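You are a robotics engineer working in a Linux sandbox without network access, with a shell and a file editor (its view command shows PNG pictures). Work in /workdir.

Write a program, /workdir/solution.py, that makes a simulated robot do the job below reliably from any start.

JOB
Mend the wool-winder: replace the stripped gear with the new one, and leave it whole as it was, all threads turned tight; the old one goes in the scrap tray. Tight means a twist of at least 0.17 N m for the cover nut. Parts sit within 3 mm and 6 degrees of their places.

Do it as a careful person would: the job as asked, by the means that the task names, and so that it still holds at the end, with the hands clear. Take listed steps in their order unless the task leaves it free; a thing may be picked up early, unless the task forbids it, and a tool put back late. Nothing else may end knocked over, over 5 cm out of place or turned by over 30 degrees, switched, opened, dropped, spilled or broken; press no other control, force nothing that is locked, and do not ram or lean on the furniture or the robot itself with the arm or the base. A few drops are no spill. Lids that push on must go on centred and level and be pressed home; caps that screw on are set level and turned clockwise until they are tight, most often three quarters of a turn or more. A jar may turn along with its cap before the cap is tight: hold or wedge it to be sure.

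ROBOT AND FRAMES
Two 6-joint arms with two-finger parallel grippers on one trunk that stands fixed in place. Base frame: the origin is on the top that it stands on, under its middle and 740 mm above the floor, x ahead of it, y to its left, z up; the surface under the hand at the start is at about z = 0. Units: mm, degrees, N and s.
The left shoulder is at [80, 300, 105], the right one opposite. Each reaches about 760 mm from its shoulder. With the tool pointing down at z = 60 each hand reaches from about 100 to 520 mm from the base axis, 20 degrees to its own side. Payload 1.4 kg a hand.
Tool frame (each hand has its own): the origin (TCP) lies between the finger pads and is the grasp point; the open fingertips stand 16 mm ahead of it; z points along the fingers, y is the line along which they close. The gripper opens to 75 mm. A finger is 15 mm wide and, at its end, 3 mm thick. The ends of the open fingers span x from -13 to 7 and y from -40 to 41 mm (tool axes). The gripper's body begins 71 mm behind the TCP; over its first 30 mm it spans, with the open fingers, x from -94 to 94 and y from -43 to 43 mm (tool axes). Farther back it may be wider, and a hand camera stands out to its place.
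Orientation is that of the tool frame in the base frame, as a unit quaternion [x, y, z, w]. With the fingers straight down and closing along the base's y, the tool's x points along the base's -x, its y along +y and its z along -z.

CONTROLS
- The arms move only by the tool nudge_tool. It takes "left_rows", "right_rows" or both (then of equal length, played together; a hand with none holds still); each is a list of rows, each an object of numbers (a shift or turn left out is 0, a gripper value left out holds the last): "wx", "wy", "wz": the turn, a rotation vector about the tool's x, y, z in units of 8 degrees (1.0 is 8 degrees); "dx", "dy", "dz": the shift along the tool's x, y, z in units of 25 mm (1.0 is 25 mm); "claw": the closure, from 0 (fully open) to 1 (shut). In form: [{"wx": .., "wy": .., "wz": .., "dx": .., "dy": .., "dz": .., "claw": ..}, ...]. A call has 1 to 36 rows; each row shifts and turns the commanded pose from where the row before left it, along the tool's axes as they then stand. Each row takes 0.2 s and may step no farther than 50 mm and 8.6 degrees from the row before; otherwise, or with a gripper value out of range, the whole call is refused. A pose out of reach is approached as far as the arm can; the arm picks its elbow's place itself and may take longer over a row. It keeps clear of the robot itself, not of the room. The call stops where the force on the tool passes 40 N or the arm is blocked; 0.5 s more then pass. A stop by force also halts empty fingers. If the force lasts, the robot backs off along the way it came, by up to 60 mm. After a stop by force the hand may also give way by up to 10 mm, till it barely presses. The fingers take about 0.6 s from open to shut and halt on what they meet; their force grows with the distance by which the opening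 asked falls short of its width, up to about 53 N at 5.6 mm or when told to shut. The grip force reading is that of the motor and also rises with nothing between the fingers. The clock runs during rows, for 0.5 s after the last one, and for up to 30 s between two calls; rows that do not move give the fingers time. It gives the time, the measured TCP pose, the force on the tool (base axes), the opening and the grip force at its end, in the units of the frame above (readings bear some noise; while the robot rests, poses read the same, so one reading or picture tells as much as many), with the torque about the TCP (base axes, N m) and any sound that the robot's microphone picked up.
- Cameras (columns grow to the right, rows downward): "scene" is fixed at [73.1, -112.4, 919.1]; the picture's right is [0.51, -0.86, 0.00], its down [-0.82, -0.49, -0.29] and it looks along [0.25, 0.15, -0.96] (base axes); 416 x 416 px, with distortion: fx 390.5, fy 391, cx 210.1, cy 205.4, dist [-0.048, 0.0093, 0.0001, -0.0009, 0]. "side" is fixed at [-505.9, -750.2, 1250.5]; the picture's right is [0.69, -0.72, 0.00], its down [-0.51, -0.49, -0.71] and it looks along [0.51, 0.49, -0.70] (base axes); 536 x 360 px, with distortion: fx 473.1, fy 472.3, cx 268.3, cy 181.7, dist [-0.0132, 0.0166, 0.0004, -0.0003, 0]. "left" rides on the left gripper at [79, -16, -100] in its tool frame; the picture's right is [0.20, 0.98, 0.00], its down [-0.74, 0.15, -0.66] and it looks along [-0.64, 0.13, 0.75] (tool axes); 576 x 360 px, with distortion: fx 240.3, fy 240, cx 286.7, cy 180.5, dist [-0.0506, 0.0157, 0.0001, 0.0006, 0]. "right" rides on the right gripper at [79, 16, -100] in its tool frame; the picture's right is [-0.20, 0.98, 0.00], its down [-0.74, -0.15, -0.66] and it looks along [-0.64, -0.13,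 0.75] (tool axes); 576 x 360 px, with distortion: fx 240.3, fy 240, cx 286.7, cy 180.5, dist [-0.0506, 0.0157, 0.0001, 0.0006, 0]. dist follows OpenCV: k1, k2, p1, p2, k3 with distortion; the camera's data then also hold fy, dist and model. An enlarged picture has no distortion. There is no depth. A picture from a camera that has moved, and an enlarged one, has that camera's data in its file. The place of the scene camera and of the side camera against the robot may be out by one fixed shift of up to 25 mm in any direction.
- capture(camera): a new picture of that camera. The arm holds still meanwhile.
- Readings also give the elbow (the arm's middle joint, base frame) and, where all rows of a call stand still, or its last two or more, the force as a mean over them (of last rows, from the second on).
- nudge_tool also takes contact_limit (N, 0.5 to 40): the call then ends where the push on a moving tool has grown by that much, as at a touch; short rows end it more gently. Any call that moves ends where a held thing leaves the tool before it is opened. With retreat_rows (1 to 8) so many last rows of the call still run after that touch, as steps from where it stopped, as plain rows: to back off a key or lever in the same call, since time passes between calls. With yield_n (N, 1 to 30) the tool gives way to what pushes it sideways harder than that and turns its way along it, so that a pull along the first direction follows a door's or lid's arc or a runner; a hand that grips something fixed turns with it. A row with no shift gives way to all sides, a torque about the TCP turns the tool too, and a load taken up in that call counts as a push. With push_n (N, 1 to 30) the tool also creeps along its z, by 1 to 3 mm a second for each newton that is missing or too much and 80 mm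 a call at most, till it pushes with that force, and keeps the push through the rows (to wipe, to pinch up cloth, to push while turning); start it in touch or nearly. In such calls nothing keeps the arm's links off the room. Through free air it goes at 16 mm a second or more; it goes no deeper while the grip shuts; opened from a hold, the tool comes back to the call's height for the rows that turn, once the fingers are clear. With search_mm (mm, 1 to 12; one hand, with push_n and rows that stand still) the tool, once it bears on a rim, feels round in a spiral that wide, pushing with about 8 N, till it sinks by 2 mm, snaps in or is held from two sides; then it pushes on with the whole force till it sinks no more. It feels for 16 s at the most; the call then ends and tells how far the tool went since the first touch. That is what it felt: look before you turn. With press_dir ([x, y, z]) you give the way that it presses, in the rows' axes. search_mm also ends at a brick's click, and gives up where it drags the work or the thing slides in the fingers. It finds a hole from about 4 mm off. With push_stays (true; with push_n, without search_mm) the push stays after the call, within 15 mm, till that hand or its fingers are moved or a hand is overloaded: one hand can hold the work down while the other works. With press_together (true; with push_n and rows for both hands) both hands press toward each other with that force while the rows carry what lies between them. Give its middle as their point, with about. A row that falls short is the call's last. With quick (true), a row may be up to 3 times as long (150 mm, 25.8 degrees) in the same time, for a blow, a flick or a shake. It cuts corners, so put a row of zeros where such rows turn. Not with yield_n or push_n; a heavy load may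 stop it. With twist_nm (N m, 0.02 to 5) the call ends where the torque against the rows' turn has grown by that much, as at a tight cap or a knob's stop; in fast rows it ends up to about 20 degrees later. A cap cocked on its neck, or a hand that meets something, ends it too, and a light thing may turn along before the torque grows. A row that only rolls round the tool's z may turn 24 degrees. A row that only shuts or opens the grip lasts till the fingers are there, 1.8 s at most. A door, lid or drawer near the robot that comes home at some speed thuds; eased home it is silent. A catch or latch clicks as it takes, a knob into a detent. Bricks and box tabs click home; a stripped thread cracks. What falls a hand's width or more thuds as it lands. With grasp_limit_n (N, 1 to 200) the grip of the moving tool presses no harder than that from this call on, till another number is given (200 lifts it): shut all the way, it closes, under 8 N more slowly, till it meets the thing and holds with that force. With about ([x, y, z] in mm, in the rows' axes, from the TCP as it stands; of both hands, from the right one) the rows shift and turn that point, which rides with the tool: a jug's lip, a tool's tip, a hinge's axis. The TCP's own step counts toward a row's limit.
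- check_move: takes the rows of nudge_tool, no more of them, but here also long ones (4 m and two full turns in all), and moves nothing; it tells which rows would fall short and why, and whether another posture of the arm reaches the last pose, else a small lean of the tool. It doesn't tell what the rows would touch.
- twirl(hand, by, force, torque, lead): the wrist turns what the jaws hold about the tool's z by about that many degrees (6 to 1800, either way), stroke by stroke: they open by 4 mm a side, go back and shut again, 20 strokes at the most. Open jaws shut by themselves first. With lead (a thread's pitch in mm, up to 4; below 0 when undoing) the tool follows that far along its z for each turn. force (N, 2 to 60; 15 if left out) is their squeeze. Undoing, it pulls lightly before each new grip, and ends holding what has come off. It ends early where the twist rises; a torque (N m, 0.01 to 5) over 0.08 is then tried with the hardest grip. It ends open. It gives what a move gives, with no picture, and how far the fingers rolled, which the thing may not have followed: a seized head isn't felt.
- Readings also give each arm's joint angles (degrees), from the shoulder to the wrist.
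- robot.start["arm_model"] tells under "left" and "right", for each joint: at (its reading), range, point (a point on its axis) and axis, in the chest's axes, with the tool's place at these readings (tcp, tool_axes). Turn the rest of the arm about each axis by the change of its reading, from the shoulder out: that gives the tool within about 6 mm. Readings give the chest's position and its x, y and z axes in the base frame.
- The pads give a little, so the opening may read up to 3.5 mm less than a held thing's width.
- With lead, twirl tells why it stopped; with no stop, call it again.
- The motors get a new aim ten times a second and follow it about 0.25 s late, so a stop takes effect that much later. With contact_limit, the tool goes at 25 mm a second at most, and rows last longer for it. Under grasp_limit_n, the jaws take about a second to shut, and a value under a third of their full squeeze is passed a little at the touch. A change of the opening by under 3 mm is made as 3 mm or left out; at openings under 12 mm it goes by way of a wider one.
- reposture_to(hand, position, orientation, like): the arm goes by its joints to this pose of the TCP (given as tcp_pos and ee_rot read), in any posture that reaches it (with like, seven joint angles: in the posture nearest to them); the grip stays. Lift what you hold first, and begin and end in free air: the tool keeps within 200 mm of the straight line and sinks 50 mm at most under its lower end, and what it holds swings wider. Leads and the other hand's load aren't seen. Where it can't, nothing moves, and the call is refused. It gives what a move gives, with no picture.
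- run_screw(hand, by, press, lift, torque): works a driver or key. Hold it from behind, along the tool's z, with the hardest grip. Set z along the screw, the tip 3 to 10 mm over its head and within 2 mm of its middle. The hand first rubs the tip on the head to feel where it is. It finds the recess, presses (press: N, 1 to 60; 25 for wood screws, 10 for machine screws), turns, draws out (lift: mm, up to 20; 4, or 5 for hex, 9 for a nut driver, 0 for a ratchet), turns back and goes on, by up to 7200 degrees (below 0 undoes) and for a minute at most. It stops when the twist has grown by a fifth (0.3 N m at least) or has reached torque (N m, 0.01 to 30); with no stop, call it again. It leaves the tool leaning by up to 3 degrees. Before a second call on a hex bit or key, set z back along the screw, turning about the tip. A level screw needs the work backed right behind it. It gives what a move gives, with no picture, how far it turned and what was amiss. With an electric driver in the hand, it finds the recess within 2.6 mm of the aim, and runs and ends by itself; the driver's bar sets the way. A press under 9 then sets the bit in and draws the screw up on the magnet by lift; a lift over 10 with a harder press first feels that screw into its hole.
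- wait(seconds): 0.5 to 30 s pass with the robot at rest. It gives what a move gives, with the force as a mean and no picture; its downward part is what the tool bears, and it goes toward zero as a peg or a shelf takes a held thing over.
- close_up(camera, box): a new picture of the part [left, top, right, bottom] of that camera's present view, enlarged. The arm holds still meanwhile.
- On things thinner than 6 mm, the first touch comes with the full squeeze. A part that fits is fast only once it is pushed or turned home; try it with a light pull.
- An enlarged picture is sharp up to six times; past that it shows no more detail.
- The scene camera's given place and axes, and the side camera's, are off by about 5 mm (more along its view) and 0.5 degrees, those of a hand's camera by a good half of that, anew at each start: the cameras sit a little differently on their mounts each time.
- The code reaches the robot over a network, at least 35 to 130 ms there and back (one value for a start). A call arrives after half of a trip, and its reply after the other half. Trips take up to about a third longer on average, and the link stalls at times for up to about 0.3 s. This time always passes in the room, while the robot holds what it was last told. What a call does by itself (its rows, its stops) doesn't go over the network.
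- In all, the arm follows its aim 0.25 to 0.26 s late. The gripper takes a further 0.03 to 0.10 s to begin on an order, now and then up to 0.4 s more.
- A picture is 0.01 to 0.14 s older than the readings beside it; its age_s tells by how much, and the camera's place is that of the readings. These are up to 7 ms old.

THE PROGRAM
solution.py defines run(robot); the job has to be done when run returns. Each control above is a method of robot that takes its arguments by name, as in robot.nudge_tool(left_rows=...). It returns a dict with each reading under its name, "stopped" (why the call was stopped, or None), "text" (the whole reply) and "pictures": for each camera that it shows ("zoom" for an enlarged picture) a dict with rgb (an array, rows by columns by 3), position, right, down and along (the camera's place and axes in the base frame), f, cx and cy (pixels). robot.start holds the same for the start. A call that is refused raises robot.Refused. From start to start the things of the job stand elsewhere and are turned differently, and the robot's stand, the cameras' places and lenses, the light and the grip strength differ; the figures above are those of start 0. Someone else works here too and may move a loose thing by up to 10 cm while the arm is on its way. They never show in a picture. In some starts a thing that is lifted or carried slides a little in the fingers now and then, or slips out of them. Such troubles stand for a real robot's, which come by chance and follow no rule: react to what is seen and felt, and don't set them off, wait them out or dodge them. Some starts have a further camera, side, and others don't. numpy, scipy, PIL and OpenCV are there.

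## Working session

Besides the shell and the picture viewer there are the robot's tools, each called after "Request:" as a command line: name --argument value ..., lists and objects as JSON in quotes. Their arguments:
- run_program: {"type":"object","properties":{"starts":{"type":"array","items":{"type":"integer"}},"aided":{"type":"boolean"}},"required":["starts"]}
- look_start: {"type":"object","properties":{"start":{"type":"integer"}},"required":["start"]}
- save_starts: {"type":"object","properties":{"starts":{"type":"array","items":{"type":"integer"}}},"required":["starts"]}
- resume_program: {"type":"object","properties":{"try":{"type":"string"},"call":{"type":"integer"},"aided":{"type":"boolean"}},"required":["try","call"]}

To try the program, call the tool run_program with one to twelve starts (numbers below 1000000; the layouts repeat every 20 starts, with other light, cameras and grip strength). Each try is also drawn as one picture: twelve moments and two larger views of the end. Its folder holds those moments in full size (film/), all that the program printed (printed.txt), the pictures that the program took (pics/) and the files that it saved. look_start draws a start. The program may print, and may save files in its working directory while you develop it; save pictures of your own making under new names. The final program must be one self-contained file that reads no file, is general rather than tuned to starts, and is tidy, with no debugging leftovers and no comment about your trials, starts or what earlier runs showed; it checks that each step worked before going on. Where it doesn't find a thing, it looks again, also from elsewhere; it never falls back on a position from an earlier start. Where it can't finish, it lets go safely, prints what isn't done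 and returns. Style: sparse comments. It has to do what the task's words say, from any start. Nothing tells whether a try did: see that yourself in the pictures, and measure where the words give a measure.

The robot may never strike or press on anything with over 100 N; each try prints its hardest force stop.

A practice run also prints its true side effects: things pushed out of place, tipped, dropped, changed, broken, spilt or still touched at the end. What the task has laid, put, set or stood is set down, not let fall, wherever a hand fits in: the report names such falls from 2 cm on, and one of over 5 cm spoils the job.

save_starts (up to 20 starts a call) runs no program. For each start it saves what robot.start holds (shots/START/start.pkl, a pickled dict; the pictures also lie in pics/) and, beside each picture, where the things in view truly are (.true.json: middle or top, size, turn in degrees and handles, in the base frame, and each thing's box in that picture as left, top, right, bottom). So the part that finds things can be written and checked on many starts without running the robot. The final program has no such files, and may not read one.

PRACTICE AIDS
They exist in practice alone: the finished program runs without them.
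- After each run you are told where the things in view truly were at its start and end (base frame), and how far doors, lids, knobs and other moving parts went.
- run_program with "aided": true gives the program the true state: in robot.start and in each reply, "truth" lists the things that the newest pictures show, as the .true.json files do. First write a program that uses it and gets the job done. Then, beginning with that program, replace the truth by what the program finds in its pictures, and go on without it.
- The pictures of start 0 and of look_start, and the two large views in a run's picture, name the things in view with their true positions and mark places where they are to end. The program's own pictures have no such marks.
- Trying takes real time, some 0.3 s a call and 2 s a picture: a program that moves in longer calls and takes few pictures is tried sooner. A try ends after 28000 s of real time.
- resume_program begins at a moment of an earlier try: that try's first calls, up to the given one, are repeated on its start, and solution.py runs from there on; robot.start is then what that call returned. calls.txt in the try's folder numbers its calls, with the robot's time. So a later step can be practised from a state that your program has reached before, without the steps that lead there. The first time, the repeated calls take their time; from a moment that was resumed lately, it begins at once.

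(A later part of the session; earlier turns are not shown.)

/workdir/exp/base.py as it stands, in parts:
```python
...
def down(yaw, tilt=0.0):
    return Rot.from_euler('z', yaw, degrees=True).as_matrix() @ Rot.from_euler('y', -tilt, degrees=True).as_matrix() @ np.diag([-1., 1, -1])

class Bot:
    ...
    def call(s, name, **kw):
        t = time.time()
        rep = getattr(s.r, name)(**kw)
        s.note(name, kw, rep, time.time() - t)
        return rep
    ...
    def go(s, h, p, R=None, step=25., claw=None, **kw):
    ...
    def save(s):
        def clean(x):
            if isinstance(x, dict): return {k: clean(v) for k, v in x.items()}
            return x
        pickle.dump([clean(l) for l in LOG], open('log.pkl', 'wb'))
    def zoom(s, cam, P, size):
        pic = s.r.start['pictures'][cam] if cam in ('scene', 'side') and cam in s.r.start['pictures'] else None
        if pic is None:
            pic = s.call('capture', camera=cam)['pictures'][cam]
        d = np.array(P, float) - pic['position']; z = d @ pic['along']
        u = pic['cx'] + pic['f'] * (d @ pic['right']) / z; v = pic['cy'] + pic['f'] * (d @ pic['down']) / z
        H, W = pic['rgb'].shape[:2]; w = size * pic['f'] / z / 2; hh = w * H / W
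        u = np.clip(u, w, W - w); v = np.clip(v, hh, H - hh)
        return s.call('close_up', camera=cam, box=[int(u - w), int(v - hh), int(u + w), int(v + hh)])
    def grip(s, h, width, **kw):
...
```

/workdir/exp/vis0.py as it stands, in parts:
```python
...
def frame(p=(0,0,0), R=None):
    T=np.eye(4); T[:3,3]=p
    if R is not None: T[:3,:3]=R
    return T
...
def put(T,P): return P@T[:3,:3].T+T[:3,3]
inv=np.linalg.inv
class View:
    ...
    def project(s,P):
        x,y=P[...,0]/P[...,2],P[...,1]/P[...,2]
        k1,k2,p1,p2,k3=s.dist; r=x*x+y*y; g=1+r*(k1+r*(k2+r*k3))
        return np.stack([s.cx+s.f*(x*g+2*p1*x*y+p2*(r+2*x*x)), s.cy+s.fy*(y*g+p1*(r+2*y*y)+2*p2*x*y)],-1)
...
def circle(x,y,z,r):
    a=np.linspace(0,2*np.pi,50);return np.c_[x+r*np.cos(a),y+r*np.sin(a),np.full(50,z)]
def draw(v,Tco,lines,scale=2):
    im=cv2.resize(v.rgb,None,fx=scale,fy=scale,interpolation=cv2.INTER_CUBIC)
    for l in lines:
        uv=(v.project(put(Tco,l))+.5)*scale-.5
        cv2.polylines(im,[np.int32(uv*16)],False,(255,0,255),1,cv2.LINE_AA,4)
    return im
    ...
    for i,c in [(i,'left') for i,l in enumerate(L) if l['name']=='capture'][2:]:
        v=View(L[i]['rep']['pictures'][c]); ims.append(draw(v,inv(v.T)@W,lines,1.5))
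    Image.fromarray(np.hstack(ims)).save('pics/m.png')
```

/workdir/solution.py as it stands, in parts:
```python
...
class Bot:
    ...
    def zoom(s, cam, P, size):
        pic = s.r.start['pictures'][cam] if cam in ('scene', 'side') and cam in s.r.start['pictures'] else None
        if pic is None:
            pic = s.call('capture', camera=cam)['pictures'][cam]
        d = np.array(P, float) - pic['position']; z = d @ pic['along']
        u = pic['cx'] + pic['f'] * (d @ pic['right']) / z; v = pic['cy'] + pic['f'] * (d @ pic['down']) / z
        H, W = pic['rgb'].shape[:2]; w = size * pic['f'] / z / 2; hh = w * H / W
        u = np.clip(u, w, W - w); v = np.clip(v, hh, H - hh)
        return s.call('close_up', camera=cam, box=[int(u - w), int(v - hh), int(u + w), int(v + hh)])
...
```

```bash
cd /workdir; d=$(ls -d runs/* | tail -1); cat > /tmp/a.py <<E
import sys; sys.path.insert(0,'exp')
from vis0 import *
L=pickle.load(open('$d/log.pkl','rb'))
ims=[];last=None
for l in L:
    if 'right_tcp_pos' in l['rep']: last=l['rep']
    if l['name']=='close_up':
        v=View(l['rep']['pictures']['zoom'])
        T=frame(last['right_tcp_pos'],Rot.from_quat(last['right_ee_rot']).as_matrix())
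        a=0 if abs(T[2,0])<.5 else 1
        g=[]
        for k in range(-160,41,20):
            P=np.zeros((2,3));P[:,2]=k;P[:,a]=[-100,100];g.append(P)
        for k in range(-100,101,20):
            P=np.zeros((2,3));P[:,a]=k;P[:,2]=[-160,40];g.append(P)
        im=draw(v,inv(v.T)@T,g,1.2)
        uv=v.project(put(inv(v.T)@T,np.zeros((1,3))))[0]*1.2
        cv2.circle(im,tuple(np.int32(uv)),5,(0,255,255),2)
        ims.append(im)
Image.fromarray(np.hstack(ims)).save('pics/m.png')
E
python3 /tmp/a.py
```

```text
(no output)
```

View /workdir/pics/m.png

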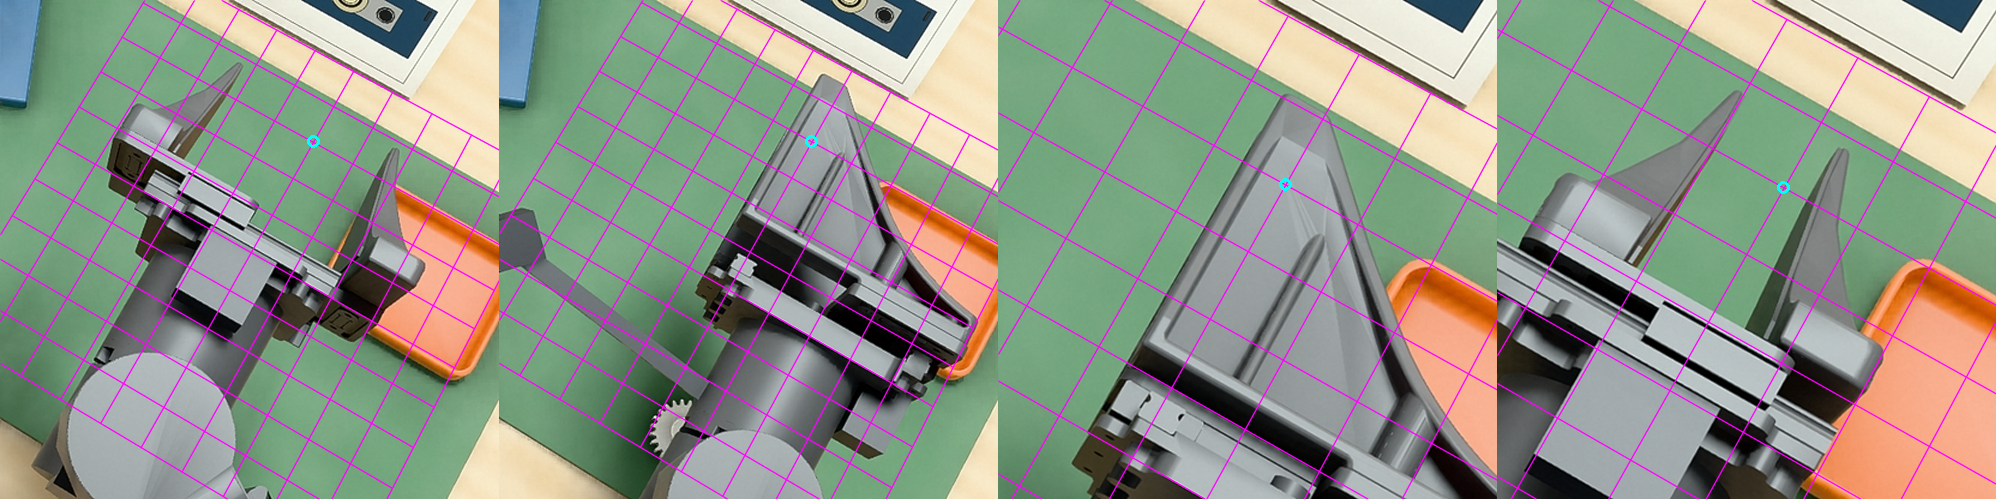

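```bash
cd /workdir
cat > src/a_head.py <<'E'
import cv2
import numpy as np
from scipy.spatial import ConvexHull
from scipy.spatial.transform import Rotation

inv = np.linalg.inv
norm = np.linalg.norm


# ---------------------------------------------------------------- frames

def frame(p=(0, 0, 0), R=None):
    T = np.eye(4)
    T[:3, 3] = p
    if R is not None:
        T[:3, :3] = R
    return T


def turn(degrees):
    return Rotation.from_rotvec(np.array(degrees, float), degrees=True).as_matrix()


def turn_of(R):
    return Rotation.from_matrix(R[:3, :3]).as_rotvec(degrees=True)


def flat(x, y, z=0.0, yaw=0.0):
    return frame((x, y, z), turn((0, 0, yaw)))


def yaw_of(T):
    return float(np.degrees(np.arctan2(T[1, 0] - T[0, 1], T[0, 0] + T[1, 1])))


def tilt_of(T):
    return float(np.degrees(np.arccos(np.clip(T[2, 2], -1, 1))))


def twist(v):
    return frame(v[:3], turn(v[3:]))


def untwist(T):
    return np.r_[T[:3, 3], turn_of(T)]


def put(T, points):
    return np.asarray(points, float) @ T[:3, :3].T + T[:3, 3]


def wrap(angle, period=360.0):
    return (angle + period / 2) % period - period / 2


def unit(v):
    return v / np.maximum(norm(v, axis=-1, keepdims=True), 1e-9)


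def ramp(value, low, high):
    return np.clip((value - low) / (high - low), 0, 1)


E
cat > src/b_shapes.py <<'E'
# ---------------------------------------------------------------- solids
# edges() gives rows of: point, tangent, outward normal, 1 if on the outline, edge number.

def planes_of(points):
    return np.unique(np.round(ConvexHull(points).equations, 4), axis=0)


def edge_rows(P, tangent, out, outline, number):
    n = len(P)
    return np.c_[P, np.broadcast_to(tangent, (n, 3)), np.broadcast_to(out, (n, 3)),
                 np.broadcast_to(outline, n), np.full(n, number)]


class Hull:
    def __init__(self, points, look=None):
        self.points, self.look = np.array(points, float), look
        self.pieces = [planes_of(self.points)]

    def edges(self, eye, step):
        return np.zeros((0, 11))


class Block(Hull):
    def __init__(self, low, high, look, rounding=0.0):
        self.low, self.high, self.rounding = np.array(low, float), np.array(high, float), rounding
        super().__init__([(x, y, z) for x in (low[0], high[0]) for y in (low[1], high[1])
                          for z in (low[2], high[2])], look)

    def edges(self, eye, step):
        middle, half = (self.low + self.high) / 2, (self.high - self.low) / 2 - self.rounding
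        axes, rows = np.eye(3), [np.zeros((0, 11))]
        for number, (a, i, j) in enumerate((a, i, j) for a in range(3) for i in (-1, 1) for j in (-1, 1)):
            n1, n2 = i * axes[(a + 1) % 3], j * axes[(a + 2) % 3]
            start = middle + (n1 + n2) * half
            facing = int(n1 @ (eye - start) > self.rounding) + int(n2 @ (eye - start) > self.rounding)
            count = int(2 * (half[a] - 0.5) / step)
            if facing and count:
                out = unit(n1 + n2)
                if facing == 1:
                    across = unit(np.cross(axes[a], eye - start))
                    out = across * np.sign(across @ out)
                along = ((np.arange(count) + 0.5) * 2 / count - 1) * (half[a] - 0.5)
                P = start + self.rounding * out + along[:, None] * axes[a]
                rows.append(edge_rows(P, axes[a], out, facing == 1, number))
        return np.vstack(rows)


class Lathe:
    """A turned solid; its profile of (radius, height) runs from the foot up."""

    def __init__(self, profile, look, at=(0, 0), creases=True):
        self.look, self.at, self.creases = look, np.array([at[0], at[1], 0.0]), creases
        self.profile = np.array([(0, profile[0][1])] + list(profile) + [(0, profile[-1][1])], float)
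        a = np.arange(20) * np.pi / 10
        rings = [np.c_[r * np.cos(a), r * np.sin(a), np.full(20, z)] + self.at for r, z in profile]
        self.points = np.vstack(rings)
        self.pieces = [planes_of(np.vstack(pair)) for pair in zip(rings, rings[1:])
                       if pair[1][0, 2] > pair[0][0, 2]]

    def edges(self, eye, step):
        eye = eye - self.at
        run = unit(np.diff(self.profile, axis=0))
        normals = np.c_[run[:, 1], -run[:, 0]]
        rows, up = [np.zeros((0, 11))], np.array([0, 0, 1.0])
        for i in range(1, len(self.profile) - 1):
            r, z = self.profile[i]
            a = np.linspace(0, 2 * np.pi, max(12, int(2 * np.pi * r / step)), endpoint=False)
            radial = np.c_[np.cos(a), np.sin(a), 0 * a]
            P = r * radial + z * up
            n1, n2 = (n[0] * radial + n[1] * up for n in normals[i - 1:i + 1])
            sight = unit(eye - P)
            f1, f2 = (n1 * sight).sum(1), (n2 * sight).sum(1)
            convex = run[i - 1, 0] * run[i, 1] - run[i - 1, 1] * run[i, 0] > 0
            outline = ((f1 > 0) != (f2 > 0)) & convex
            keep = outline | ((np.minimum(f1, f2) > 0.15) & (run[i - 1] @ run[i] < 0.85) & self.creases)
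            rows.append(edge_rows(P[keep] + self.at, np.cross(up, radial[keep]), unit(n1 + n2)[keep],
                                  outline[keep], i))
            (r2, z2), (nr, nz) = self.profile[i + 1], normals[i]
            count = int((z2 - z) / step)
            cosine = (r - nz * (eye[2] - z) / nr) / max(norm(eye[:2]), 1e-6) if count > 0 else 2
            if abs(cosine) < 1:
                share = (np.arange(count)[:, None] + 0.5) / count
                for side in (-1, 1):
                    a = np.arctan2(eye[1], eye[0]) + side * np.arccos(cosine)
                    radial = np.array([np.cos(a), np.sin(a), 0])
                    low, high = r * radial + z * up, r2 * radial + z2 * up
                    rows.append(edge_rows(low + share * (high - low) + self.at, unit(high - low),
                                          nr * radial + nz * up, 1, 100 + i))
        return np.vstack(rows)


def hidden(solid, eye, points, margin):
    """Which points lie behind the solid, grown by the margin, as seen from the eye."""
    result = np.zeros(len(points), bool)
    for planes in solid.pieces:
        at_eye = planes[:, :3] @ eye + planes[:, 3] - margin
        slope = (points - eye) @ planes[:, :3].T
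        t = -at_eye / np.where(np.abs(slope) < 1e-9, 1e-9, slope)
        enter = np.where(slope < -1e-9, t, 0).max(1)
        leave = np.where(slope >= -1e-9, t, 1).min(1)
        result |= np.maximum(enter, 0) < np.minimum(leave, 1)
    return result


E
cat > src/c_model.py <<'E'
# ---------------------------------------------------------------- the winder
# Its frame: x along the base toward the yarn guide, z up from the table. A part's own frame
# has its origin under its axis, at its foot.

BOARD_TOP = 6.0
STUD_X, DRIVE_X, IDLER_X, SPINDLE_X = (-106.0, 76.0), -52.0, -7.0, 23.0

BASE = [Block((-130, -42.5, 6), (130, 42.5, 20), 'blue', 1.0)]
COVER = [Block((-107, -20, 0), (107, 20, 4), 'metal', 0.4), Block((-4, -15, 4), (4, 15, 18), 'black', 1.0)]
NUT = [Lathe([(12.3, 0), (12.3, 15), (10.0, 18)], 'black', creases=False)]
WHEEL = [Lathe([(27, 0), (27, 12), (25.5, 14)], 'red')]
CONE = [Lathe([(24.6, 0), (24.6, 4), (17.5, 4), (13.5, 73), (11, 76)], 'cream')]
HUB = [Lathe([(6.5, 44), (6.5, 55), (5.5, 56)], 'black', creases=False)]


def finger_solids(width):
    cuts = [(16, -9, 6, 3), (-22, -32, 9, 11), (-45, -60, 11, 28), (-75, -90, 12, 28)]
    solids = [Hull([(x, y, z) for x in (-90, 14) for y in (-70, 70) for z in (-58, -75)])]
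    for side in (-1, 1):
        for pair in zip(cuts, cuts[1:]):
            solids.append(Hull([(x, side * (width / 2 + y), z) for z, x0, x1, thick in pair
                                for x in (x0, x1) for y in (0, thick)]))
    return solids


E
cat > src/d_fit.py <<'E'
# ---------------------------------------------------------------- pictures

class View:
    def __init__(self, picture):
        self.rgb = np.asarray(picture['rgb'])
        self.f, self.cx, self.cy = picture['f'], picture['cx'], picture['cy']
        self.fy = picture.get('fy', self.f)
        self.dist = np.array(picture.get('dist', np.zeros(5)), float)
        axes = np.c_[picture['right'], picture['down'], picture['along']]
        self.T = frame(picture['position'], Rotation.from_matrix(axes).as_matrix())
        self.size = np.array(self.rgb.shape[1::-1])
        self.smooth = cv2.GaussianBlur(self.rgb.astype(np.float32), (0, 0), 0.7)

    def project(self, P):
        z = np.maximum(P[..., 2], 1.0)
        x, y = P[..., 0] / z, P[..., 1] / z
        k1, k2, p1, p2, k3 = self.dist
        r = np.minimum(x * x + y * y, 4.0)
        g = 1 + r * (k1 + r * (k2 + r * k3))
        return np.stack([self.cx + self.f * (x * g + 2 * p1 * x * y + p2 * (r + 2 * x * x)),
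                         self.cy + self.fy * (y * g + p1 * (r + 2 * y * y) + 2 * p2 * x * y)], -1)

    def rays(self, uv):
        K = np.array([[self.f, 0, self.cx], [0, self.fy, self.cy], [0, 0, 1]])
        xy = cv2.undistortPoints(np.array(uv, float).reshape(-1, 1, 2), K, self.dist)[:, 0]
        return np.c_[xy, np.ones(len(xy))]

    def inside(self, uv, margin=0):
        return ((uv >= margin) & (uv <= self.size - 1 - margin)).all(-1)

    def sample(self, uv):
        uv = uv.astype(np.float32)
        return cv2.remap(self.smooth, uv[..., 0], uv[..., 1], cv2.INTER_LINEAR, borderMode=cv2.BORDER_REPLICATE)


def likeness(look, rgb):
    """How far a colour is that of a material, from 0 to 1."""
    r, g, b = (rgb[..., i] + 8.0 for i in range(3))
    if look == 'blue':
        return ramp(b / g, 0.9, 1.1) * ramp(b / r, 1.15, 1.45)
    if look == 'green':
        return ramp(g / r, 1.05, 1.2) * ramp(g / b, 1.03, 1.15)
    if look == 'red':
        return ramp(r / g, 1.5, 2.2) * ramp(b / g, 0.55, 0.75)
    if look == 'orange':
        return ramp(r / g, 1.3, 1.55) * ramp(g / b, 1.15, 1.4) * ramp(r, 80, 120)
    if look == 'yellow':
        return ramp(g / b, 1.5, 2.0) * ramp(r / g, 1.0, 1.15) * ramp(r / g, 1.9, 1.6)
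    if look == 'cream':
        return ramp(r / b, 1.03, 1.15) * ramp(r / g, 0.85, 0.97) * ramp(r / g, 1.4, 1.25) * ramp(g, 50, 90)
    if look == 'white':
        return ramp(r / g, 0.8, 0.93) * ramp(r / b, 1.6, 1.35) * ramp(r / b, 0.75, 0.9) * ramp(g, 70, 120)
    if look == 'black':
        return ramp(np.maximum(np.maximum(r, g), b), 120, 60)
    return ramp(np.maximum(np.maximum(r, g), b) / np.minimum(np.minimum(r, g), b), 1.6, 1.25)


def visible_edges(view, T, solids, screens, spacing=5.0):
    """Edge points that the view shows. solids: (solid, pose in the body); screens: (solid, pose in the camera)."""
    pixel = norm(put(T, np.mean([put(S, s.points).mean(0) for s, S in solids], 0))) / view.f
    everything = [(s, T @ S) for s, S in solids] + list(screens)
    found = []
    for k, (solid, S) in enumerate(solids):
        rows = solid.edges(inv(T @ S)[:3, 3], spacing * pixel)
        P = put(T @ S, rows[:, :3])
        keep = view.inside(view.project(P), 4) & (P[:, 2] > 20)
        rows, P = rows[keep], P[keep]
        for j, (other, O) in enumerate(everything):
            back = inv(O)
            if j < len(solids):
                margin, near = (-0.15, 0.0) if j == k else (0.2 + pixel, 2.0 + 3 * pixel)
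            else:
                margin, near = 1.0 + 2 * pixel, 0.0
            keep = ~hidden(other, back[:3, 3], put(back, P - near * unit(P)), margin)
            rows, P = rows[keep], P[keep]
        found.append(np.c_[put(S, rows[:, :3]), rows[:, 3:6] @ S[:3, :3].T, rows[:, 6:9] @ S[:3, :3].T,
                           rows[:, 9:], np.full(len(rows), k)])
    return np.vstack(found)


class Probe:
    """The edges that a picture shows near those of a model: up to three candidates for each model point."""

    def __init__(self, view, T, rows, looks, reach):
        self.view, self.rows = view, rows
        P = put(T, rows[:, :3])
        self.uv = view.project(P)
        along = unit(view.project(P + 0.1 * rows[:, 3:6] @ T[:3, :3].T) - self.uv)
        self.normal = np.c_[along[:, 1], -along[:, 0]]
        outward = view.project(P + 0.1 * rows[:, 6:9] @ T[:3, :3].T) - self.uv
        self.normal *= np.where((self.normal * outward).sum(1) < 0, -1, 1)[:, None]
        self.pixel = P[:, 2] / view.f
        half = int(np.clip(reach / np.median(self.pixel), 3, 60)) + 3
        steps = np.arange(-2 * half, 2 * half + 1) / 2
        line = self.uv[:, None] + steps[:, None] * self.normal[:, None]
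        colour = sum(view.sample(line + shift * along[:, None]) for shift in (-1.5, 0, 1.5)) / 3
        slope = norm(colour[:, 2:] - colour[:, :-2], axis=2)[:, 3:-3]
        inner, outer = colour[:, :-8], colour[:, 8:]
        contrast = slope / (0.25 * (inner + outer).mean(2) + 25)
        fitting = np.zeros_like(slope)
        for look in set(looks):
            mine = looks == look
            a, b = likeness(look, inner[mine]), likeness(look, outer[mine])
            fitting[mine] = np.where(rows[mine, 9:10] > 0, a * (1 - 0.8 * b), 0.3 * a * b)
        score = ramp(contrast, 0.03, 0.2) * (0.05 + fitting) * view.inside(line[:, 4:-4], 2)
        before, here, after = slope[:, :-2], slope[:, 1:-1], slope[:, 2:]
        score = np.where((here > before) & (here >= after), score[:, 1:-1], 0)
        offset = steps[5:-5] + 0.25 * np.clip((before - after) / np.minimum(before - 2 * here + after, -1e-6), -1, 1)
        best = np.argsort(-score, axis=1)[:, :3]
        self.score, self.offset = np.take_along_axis(score, best, 1), np.take_along_axis(offset, best, 1)

    def shift(self, T):
        return ((self.view.project(put(T, self.rows[:, :3])) - self.uv) * self.normal).sum(1)

    def weigh(self, T, spread):
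        """Each point's distance from its likeliest edges, the trust in them and its spread, all in pixels."""
        sigma = np.maximum(spread / self.pixel, 0.6)
        gaps = self.offset - self.shift(T)[:, None]
        weights = self.score * np.exp(-0.5 * (gaps / sigma[:, None]) ** 2)
        total = weights.sum(1)
        return (weights * gaps).sum(1) / (total + 1e-9), total / (total + 0.1), sigma


class Fit:
    """The pose, in the camera's frame, at which a body's edges meet those in the views.

    The guess is trusted by sigma (mm, degrees), in the body's axes and about the given centre.
    """

    def __init__(self, views, solids, guess, sigma, screens=(), centre=(0, 0, 0), reaches=(8, 3, 1.2)):
        looks = np.array([s.look for s, _ in solids])
        pivot, prior = frame(centre), np.diag(1 / np.array(sigma, float) ** 2)
        self.x, self.T, self.info, self.probes = np.zeros(6), guess, prior, []

        def pose(x):
            return guess @ pivot @ twist(x) @ inv(pivot)

        for reach in reaches:
            self.probes = []
            for view in views:
                rows = visible_edges(view, self.T, solids, screens)
                if len(rows) > 3:
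                    self.probes.append(Probe(view, self.T, rows, looks[rows[:, 11].astype(int)], reach))
            for spread in reach * np.geomspace(0.6, 0.17, 7):
                self.info, pull = prior.copy(), -prior @ self.x
                nudged = [pose(self.x + 0.01 * e) for e in np.eye(6)]
                for probe in self.probes:
                    gap, trust, sigma_px = probe.weigh(self.T, spread)
                    J = (np.array([probe.shift(T) for T in nudged]).T - probe.shift(self.T)[:, None]) / 0.01
                    weighted = J.T * (0.3 * trust / sigma_px ** 2)
                    self.info += weighted @ J
                    pull += weighted @ gap
                self.x += np.linalg.solve(self.info, pull)
                self.T = pose(self.x)
        self.trust = np.concatenate([[]] + [p.weigh(self.T, 0.3)[1] for p in self.probes])
        rows = np.vstack([np.zeros((0, 12))] + [p.rows for p in self.probes])
        self.outline, self.solid = rows[:, 9] > 0, rows[:, 11]
        self.count, self.match = int(self.outline.sum()), self.match_of(range(len(solids)))

    def match_of(self, solids):
        mine = self.outline & np.isin(self.solid, list(solids))
        return float(self.trust[mine].sum() / (mine.sum() + 3))


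E
cat > exp/dbg.py <<'E'
import pickle, glob, sys, time
from PIL import Image
for f in sorted(glob.glob('/workdir/src/[a-z]_*.py')): exec(compile(open(f).read(), f, 'exec'))
np.set_printoptions(precision=2, suppress=True, linewidth=170)
def show(fit, k=0, scale=2.0, crop=True):
    p = fit.probes[k]; v = p.view
    im = cv2.resize(v.rgb, None, fx=scale, fy=scale, interpolation=cv2.INTER_CUBIC)
    uv = (v.project(put(fit.T, p.rows[:, :3])) + .5) * scale - .5
    t = p.weigh(fit.T, 0.3)[1]
    for q, w in zip(uv, t):
        cv2.circle(im, tuple(np.int32(q * 16)), 16, (255, 255, 0) if w > .5 else (255, 0, 255), -1, cv2.LINE_AA, 4)
    if crop:
        lo = np.maximum(uv.min(0) - 25, 0).astype(int); hi = (uv.max(0) + 25).astype(int)
        im = im[lo[1]:hi[1], lo[0]:hi[0]]
    return im
def wire(im, v, T, solid, scale, col=(0, 255, 255)):
    uv = (v.project(put(T, solid.points)) + .5) * scale - .5
    cv2.polylines(im, [cv2.convexHull(np.int32(uv * 16))], True, col, 1, cv2.LINE_AA, 4)
def sheet(ims, out='/workdir/pics/m.png', width=1900):
    x = y = h = 0; pos = []
    for im in ims:
        if x + im.shape[1] > width and x: x = 0; y += h; h = 0
        pos.append((x, y)); x += im.shape[1] + 2; h = max(h, im.shape[0] + 2)
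    W = Image.new('RGB', (max(p[0] + im.shape[1] for p, im in zip(pos, ims)), y + h))
    for p, im in zip(pos, ims): W.paste(Image.fromarray(np.ascontiguousarray(im)), p)
    W.save(out)
def shots(run, h='left'):
    """groups of pictures at one hand pose: (index, reading, [views], truth)"""
    L = pickle.load(open(f'/workdir/runs/{run}/log.pkl', 'rb')); out = []; last = None; fresh = True
    for i, l in enumerate(L):
        r = l['rep']
        if h + '_tcp_pos' in r: last = r; fresh = True
        if l['kw'].get('camera') == h:
            if fresh: out.append((i, last, [], r.get('truth'))); fresh = False
            out[-1][2].append(View(list(r['pictures'].values())[0]))
    return out
def tool_of(r, h='left'): return frame(r[h + '_tcp_pos'], Rotation.from_quat(r[h + '_ee_rot']).as_matrix())
E
cat > /tmp/a.py <<'E'
exec(open('/workdir/exp/dbg.py').read())
W=flat(337,159,0,-67)
def at(sol,T): return [(s,T) for s in sol]
core=at(BASE,np.eye(4))+at(COVER,flat(-15,0,40))+at(NUT,flat(-106,0,44))+at(NUT,flat(76,0,44))
ims=[]
for run,sel in(('003_start0',[2,3]),('004_start0',[0,1,4,5]),('005_start0',[0,1])):
  for k,(i,r,views,tr) in enumerate(shots(run)):
    if k not in sel: continue
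    sol=core+(at(WHEEL,flat(-52,0,46)) if run<'005' else at(HUB,flat(-52,0)))+(at(CONE,flat(23,0,46)) if (run<'004' or (run<'005' and k<2)) else at(HUB,flat(23,0)))
    v=views[0]; Tt=tool_of(r); ct=inv(v.T)@Tt
    scr=[(s,ct) for s in finger_solids(r['left_grip_width'])]
    t=time.time()
    f=Fit(views[:1],sol,inv(v.T)@W,[10,10,10,5,5,5],scr,(0,0,30),(16,8,3,1.2))
    true=W@inv(f.T)@ct
    print(run,i,Tt[:3,3],'dp',true[:3,3]-Tt[:3,3],'drot',turn_of(true@inv(Tt)),'match %.2f'%f.match,f.count,'sd',np.sqrt(np.diag(inv(f.info))),'%.2f'%(time.time()-t))
    im=show(f,0,1.6,len(ims)>0)
    if not ims:
        for s,T in scr: wire(im,v,T,s,1.6)
    ims.append(im)
sheet(ims)
E
python3 /tmp/a.py
```

```text
003_start0 10 [270.1 180.4 160.1] dp [0.09 0.02 2.57] drot [ 2.42  0.13 -1.61] match 0.67 207 sd [0.16 0.23 0.47 0.39 0.29 0.16] 0.11
003_start0 13 [269.9 139.9  89.4] dp [ 1.29 -0.81  3.56] drot [ 2.86  0.73 -1.28] match 0.66 140 sd [0.27 0.43 0.67 0.53 0.52 0.34] 0.11
004_start0 3 [345.2 137.4 148.6] dp [3.65 2.12 2.74] drot [ 1.06  2.01 -1.63] match 0.64 262 sd [0.14 0.14 0.4  0.26 0.16 0.08] 0.12
004_start0 6 [345.9 137.6  94.2] dp [2.29 1.89 2.39] drot [ 0.66  2.29 -1.26] match 0.58 312 sd [0.11 0.1  0.25 0.18 0.11 0.07] 0.13
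004_start0 38 [316.7 206.2 131.1] dp [1.04 1.83 4.05] drot [ 1.45  0.02 -1.93] match 0.78 230 sd [0.23 0.1  0.44 0.32 0.3  0.07] 0.11
004_start0 44 [316.1 206.4  64.1] dp [0.24 1.89 4.32] drot [ 2.19 -0.44 -1.87] match 0.78 212 sd [0.11 0.1  0.33 0.23 0.21 0.07] 0.11
005_start0 11 [293.7 257.2 110.2] dp [-0.61 -0.95  6.27] drot [ 0.23  5.64 -0.73] match 0.62 245 sd [0.16 0.14 0.36 0.28 0.26 0.1 ] 0.11
005_start0 13 [294.4 255.5  82.3] dp [-0.76 -3.22  8.01] drot [ 1.16  7.95 -0.43] match 0.63 230 sd [0.15 0.13 0.29 0.26 0.24 0.1 ] 0.11
```

View /workdir/pics/m.png

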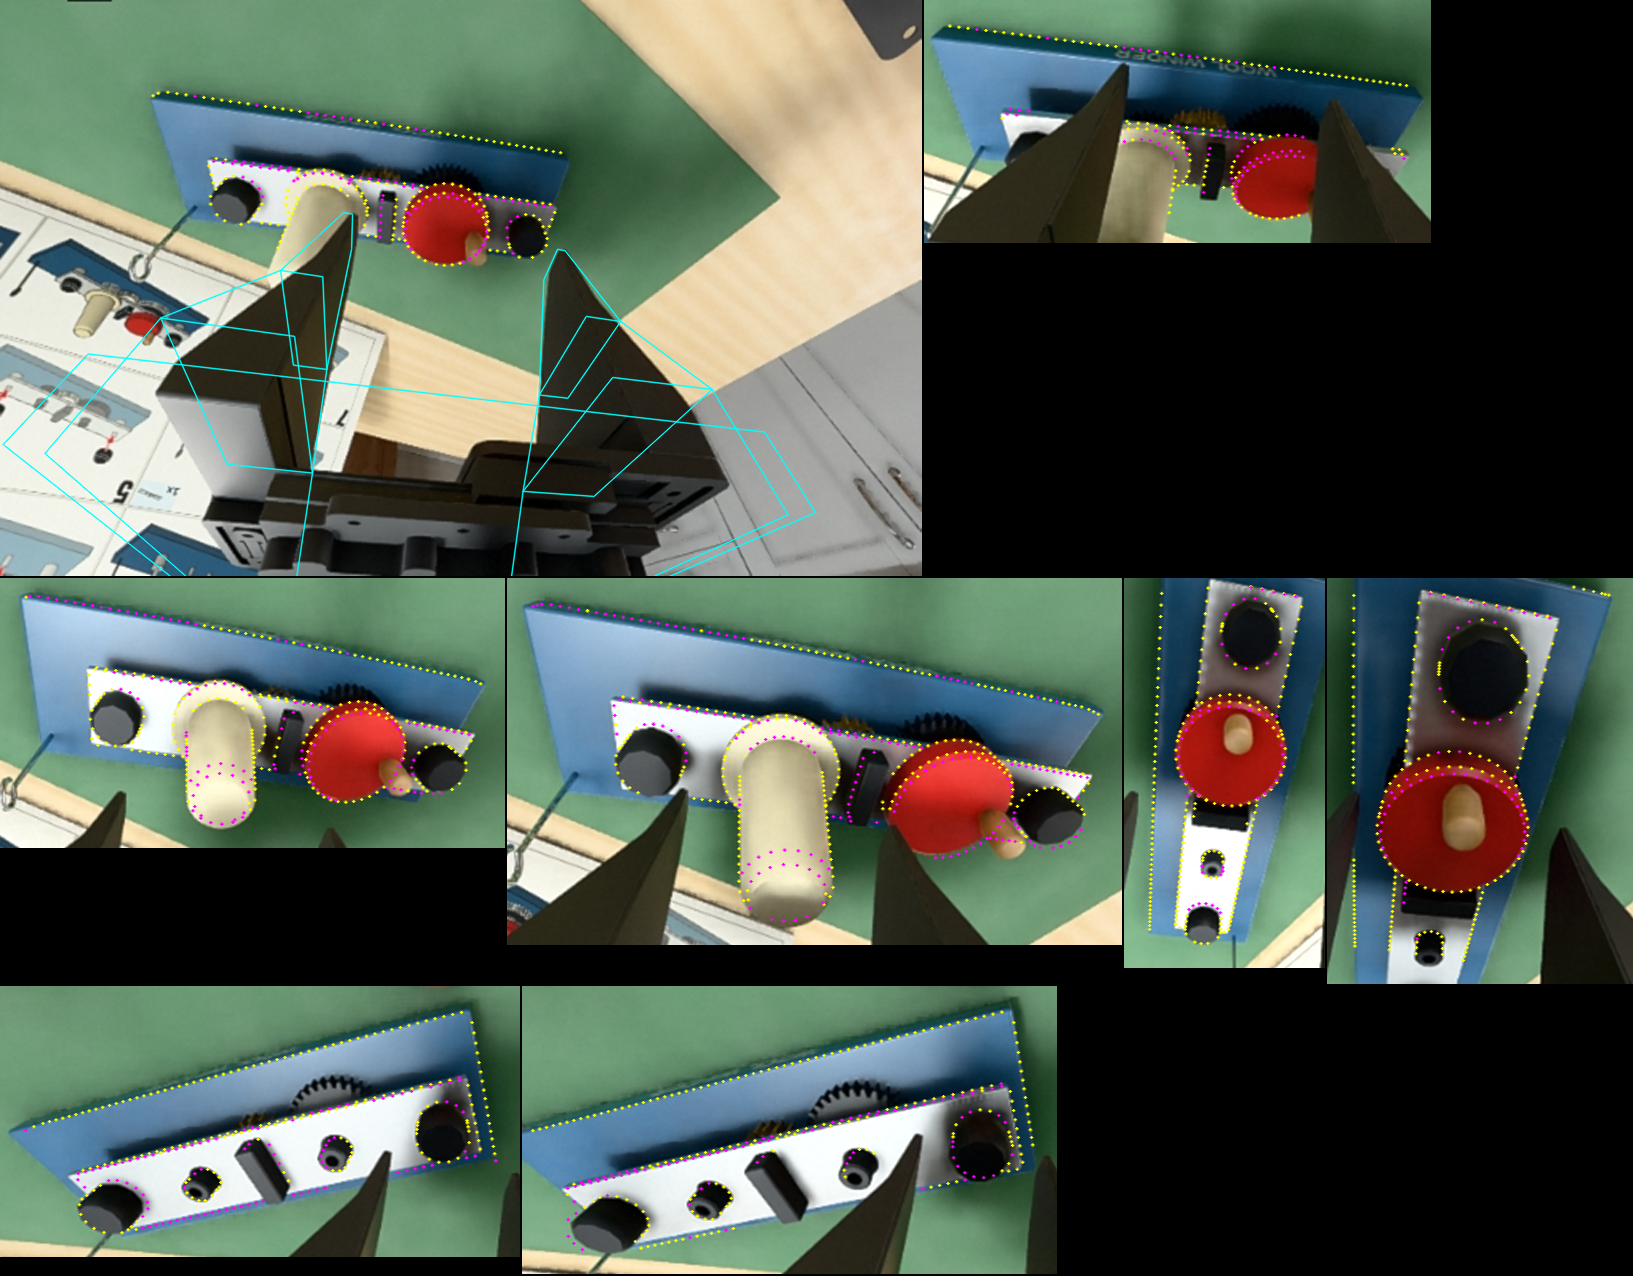

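```bash
cd /workdir; python3 - <<'E'
import re
p='src/d_fit.py'; s=open(p).read()
s=s.replace("""            back = inv(O)
            if j < len(solids):""","""            back = inv(O)
            if j == k and len(solid.pieces) == 1:
                continue
            if j < len(solids):""")
open(p,'w').write(s)
p='src/c_model.py'; s=open(p).read()
s=s.replace("(-22, -32, 9, 11), (-45, -60, 11, 28), (-75, -90, 12, 28)","(-25, -32, 9, 12), (-55, -60, 11, 28), (-75, -90, 12, 28)").replace("(-58, -75)","(-70, -80)")
open(p,'w').write(s)
E
python3 /tmp/a.py | cut -c1-130
cat > exp/e5.py <<'E'
def run(robot):
    b = Bot(robot); h = 'left'
    t = b.truth['winder base']; c = np.array(t['centre']); a = np.radians(t['yaw']); y0 = t['yaw'] + 90
    W = lambda x, y, z: np.array([c[0] + np.cos(a) * x - np.sin(a) * y, c[1] + np.sin(a) * x + np.cos(a) * y, z])
    def look(x, y, z, yaw, zooms=True):
        b.go(h, W(x, y, z), down(y0 + yaw))
        pic = b.call('capture', camera=h)['pictures'][h]
        if zooms:
            for X in (-90, -15, 70):
                d = W(X, 0, 45) - pic['position']; zz = d @ pic['along']
                u = pic['cx'] + pic['f'] * (d @ pic['right']) / zz; v = pic['cy'] + pic['f'] * (d @ pic['down']) / zz
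                u = np.clip(u, 96, 480); v = np.clip(v, 60, 300)
                b.call('close_up', camera=h, box=[int(u - 96), int(v - 60), int(u + 96), int(v + 60)])
    b.go(h, [340, 290, 165], down(0))
    for yaw in (0, -40, -90, -110, -40, 0, 40):
        look(-40, 0, 160, yaw)
    look(-106, 0, 160, 0, False)
    for yaw in (0, -45, -90, -45, 0, 45):
        look(-106, 0, 105, yaw)
    look(-106, 0, 160, 0, False)
    look(0, -60, 160, 0)
    look(70, -30, 150, 0)
    look(70, -30, 150, -60)
    look(0, -100, 150, 0, False)
    look(0, -100, 60, 0)
    look(-70, -100, 60, 0)
    look(-70, -80, 100, 0)
    for d in (2, 2, 2, -2, -2, -2):
        b.call('nudge_tool', left_rows=[dict(dx=d / 25)]); b.call('capture', camera=h)
    for d in (2, 2, 2, -2, -2, -2):
        b.call('nudge_tool', left_rows=[dict(dy=d / 25)]); b.call('capture', camera=h)
    b.save()
E
cat exp/base.py exp/e5.py > solution.py
```

```text
003_start0 10 [270.1 180.4 160.1] dp [-0.82  0.28  2.47] drot [ 2.39 -0.29 -1.75] match 0.69 248 sd [0.14 0.18 0.36 0.28 0.16 0.11
003_start0 13 [269.9 139.9  89.4] dp [1.21 0.7  3.31] drot [ 2.17  0.51 -1.87] match 0.71 186 sd [0.12 0.2  0.31 0.42 0.12 0.11] 0
004_start0 3 [345.2 137.4 148.6] dp [-0.6  -0.17  3.34] drot [ 2.27 -0.3  -1.8 ] match 0.69 330 sd [0.09 0.09 0.26 0.16 0.1  0.06]
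004_start0 6 [345.9 137.6  94.2] dp [0.24 0.46 2.88] drot [ 2.26 -0.03 -1.64] match 0.60 382 sd [0.07 0.07 0.15 0.14 0.07 0.05] 0.
004_start0 38 [316.7 206.2 131.1] dp [0.03 1.08 4.59] drot [ 2.04 -0.54 -1.9 ] match 0.80 302 sd [0.19 0.08 0.33 0.23 0.18 0.06] 0
004_start0 44 [316.1 206.4  64.1] dp [0.15 1.86 4.45] drot [ 2.3  -0.59 -1.84] match 0.78 367 sd [0.09 0.06 0.17 0.15 0.1  0.04] 0
005_start0 11 [293.7 257.2 110.2] dp [-8.61 -3.67  3.78] drot [ 2.71 -1.06 -0.71] match 0.64 305 sd [0.15 0.12 0.27 0.23 0.15 0.08
005_start0 13 [294.4 255.5  82.3] dp [-5.79 -2.95  5.2 ] drot [ 2.33  1.   -0.57] match 0.57 291 sd [0.13 0.12 0.23 0.21 0.15 0.09
```

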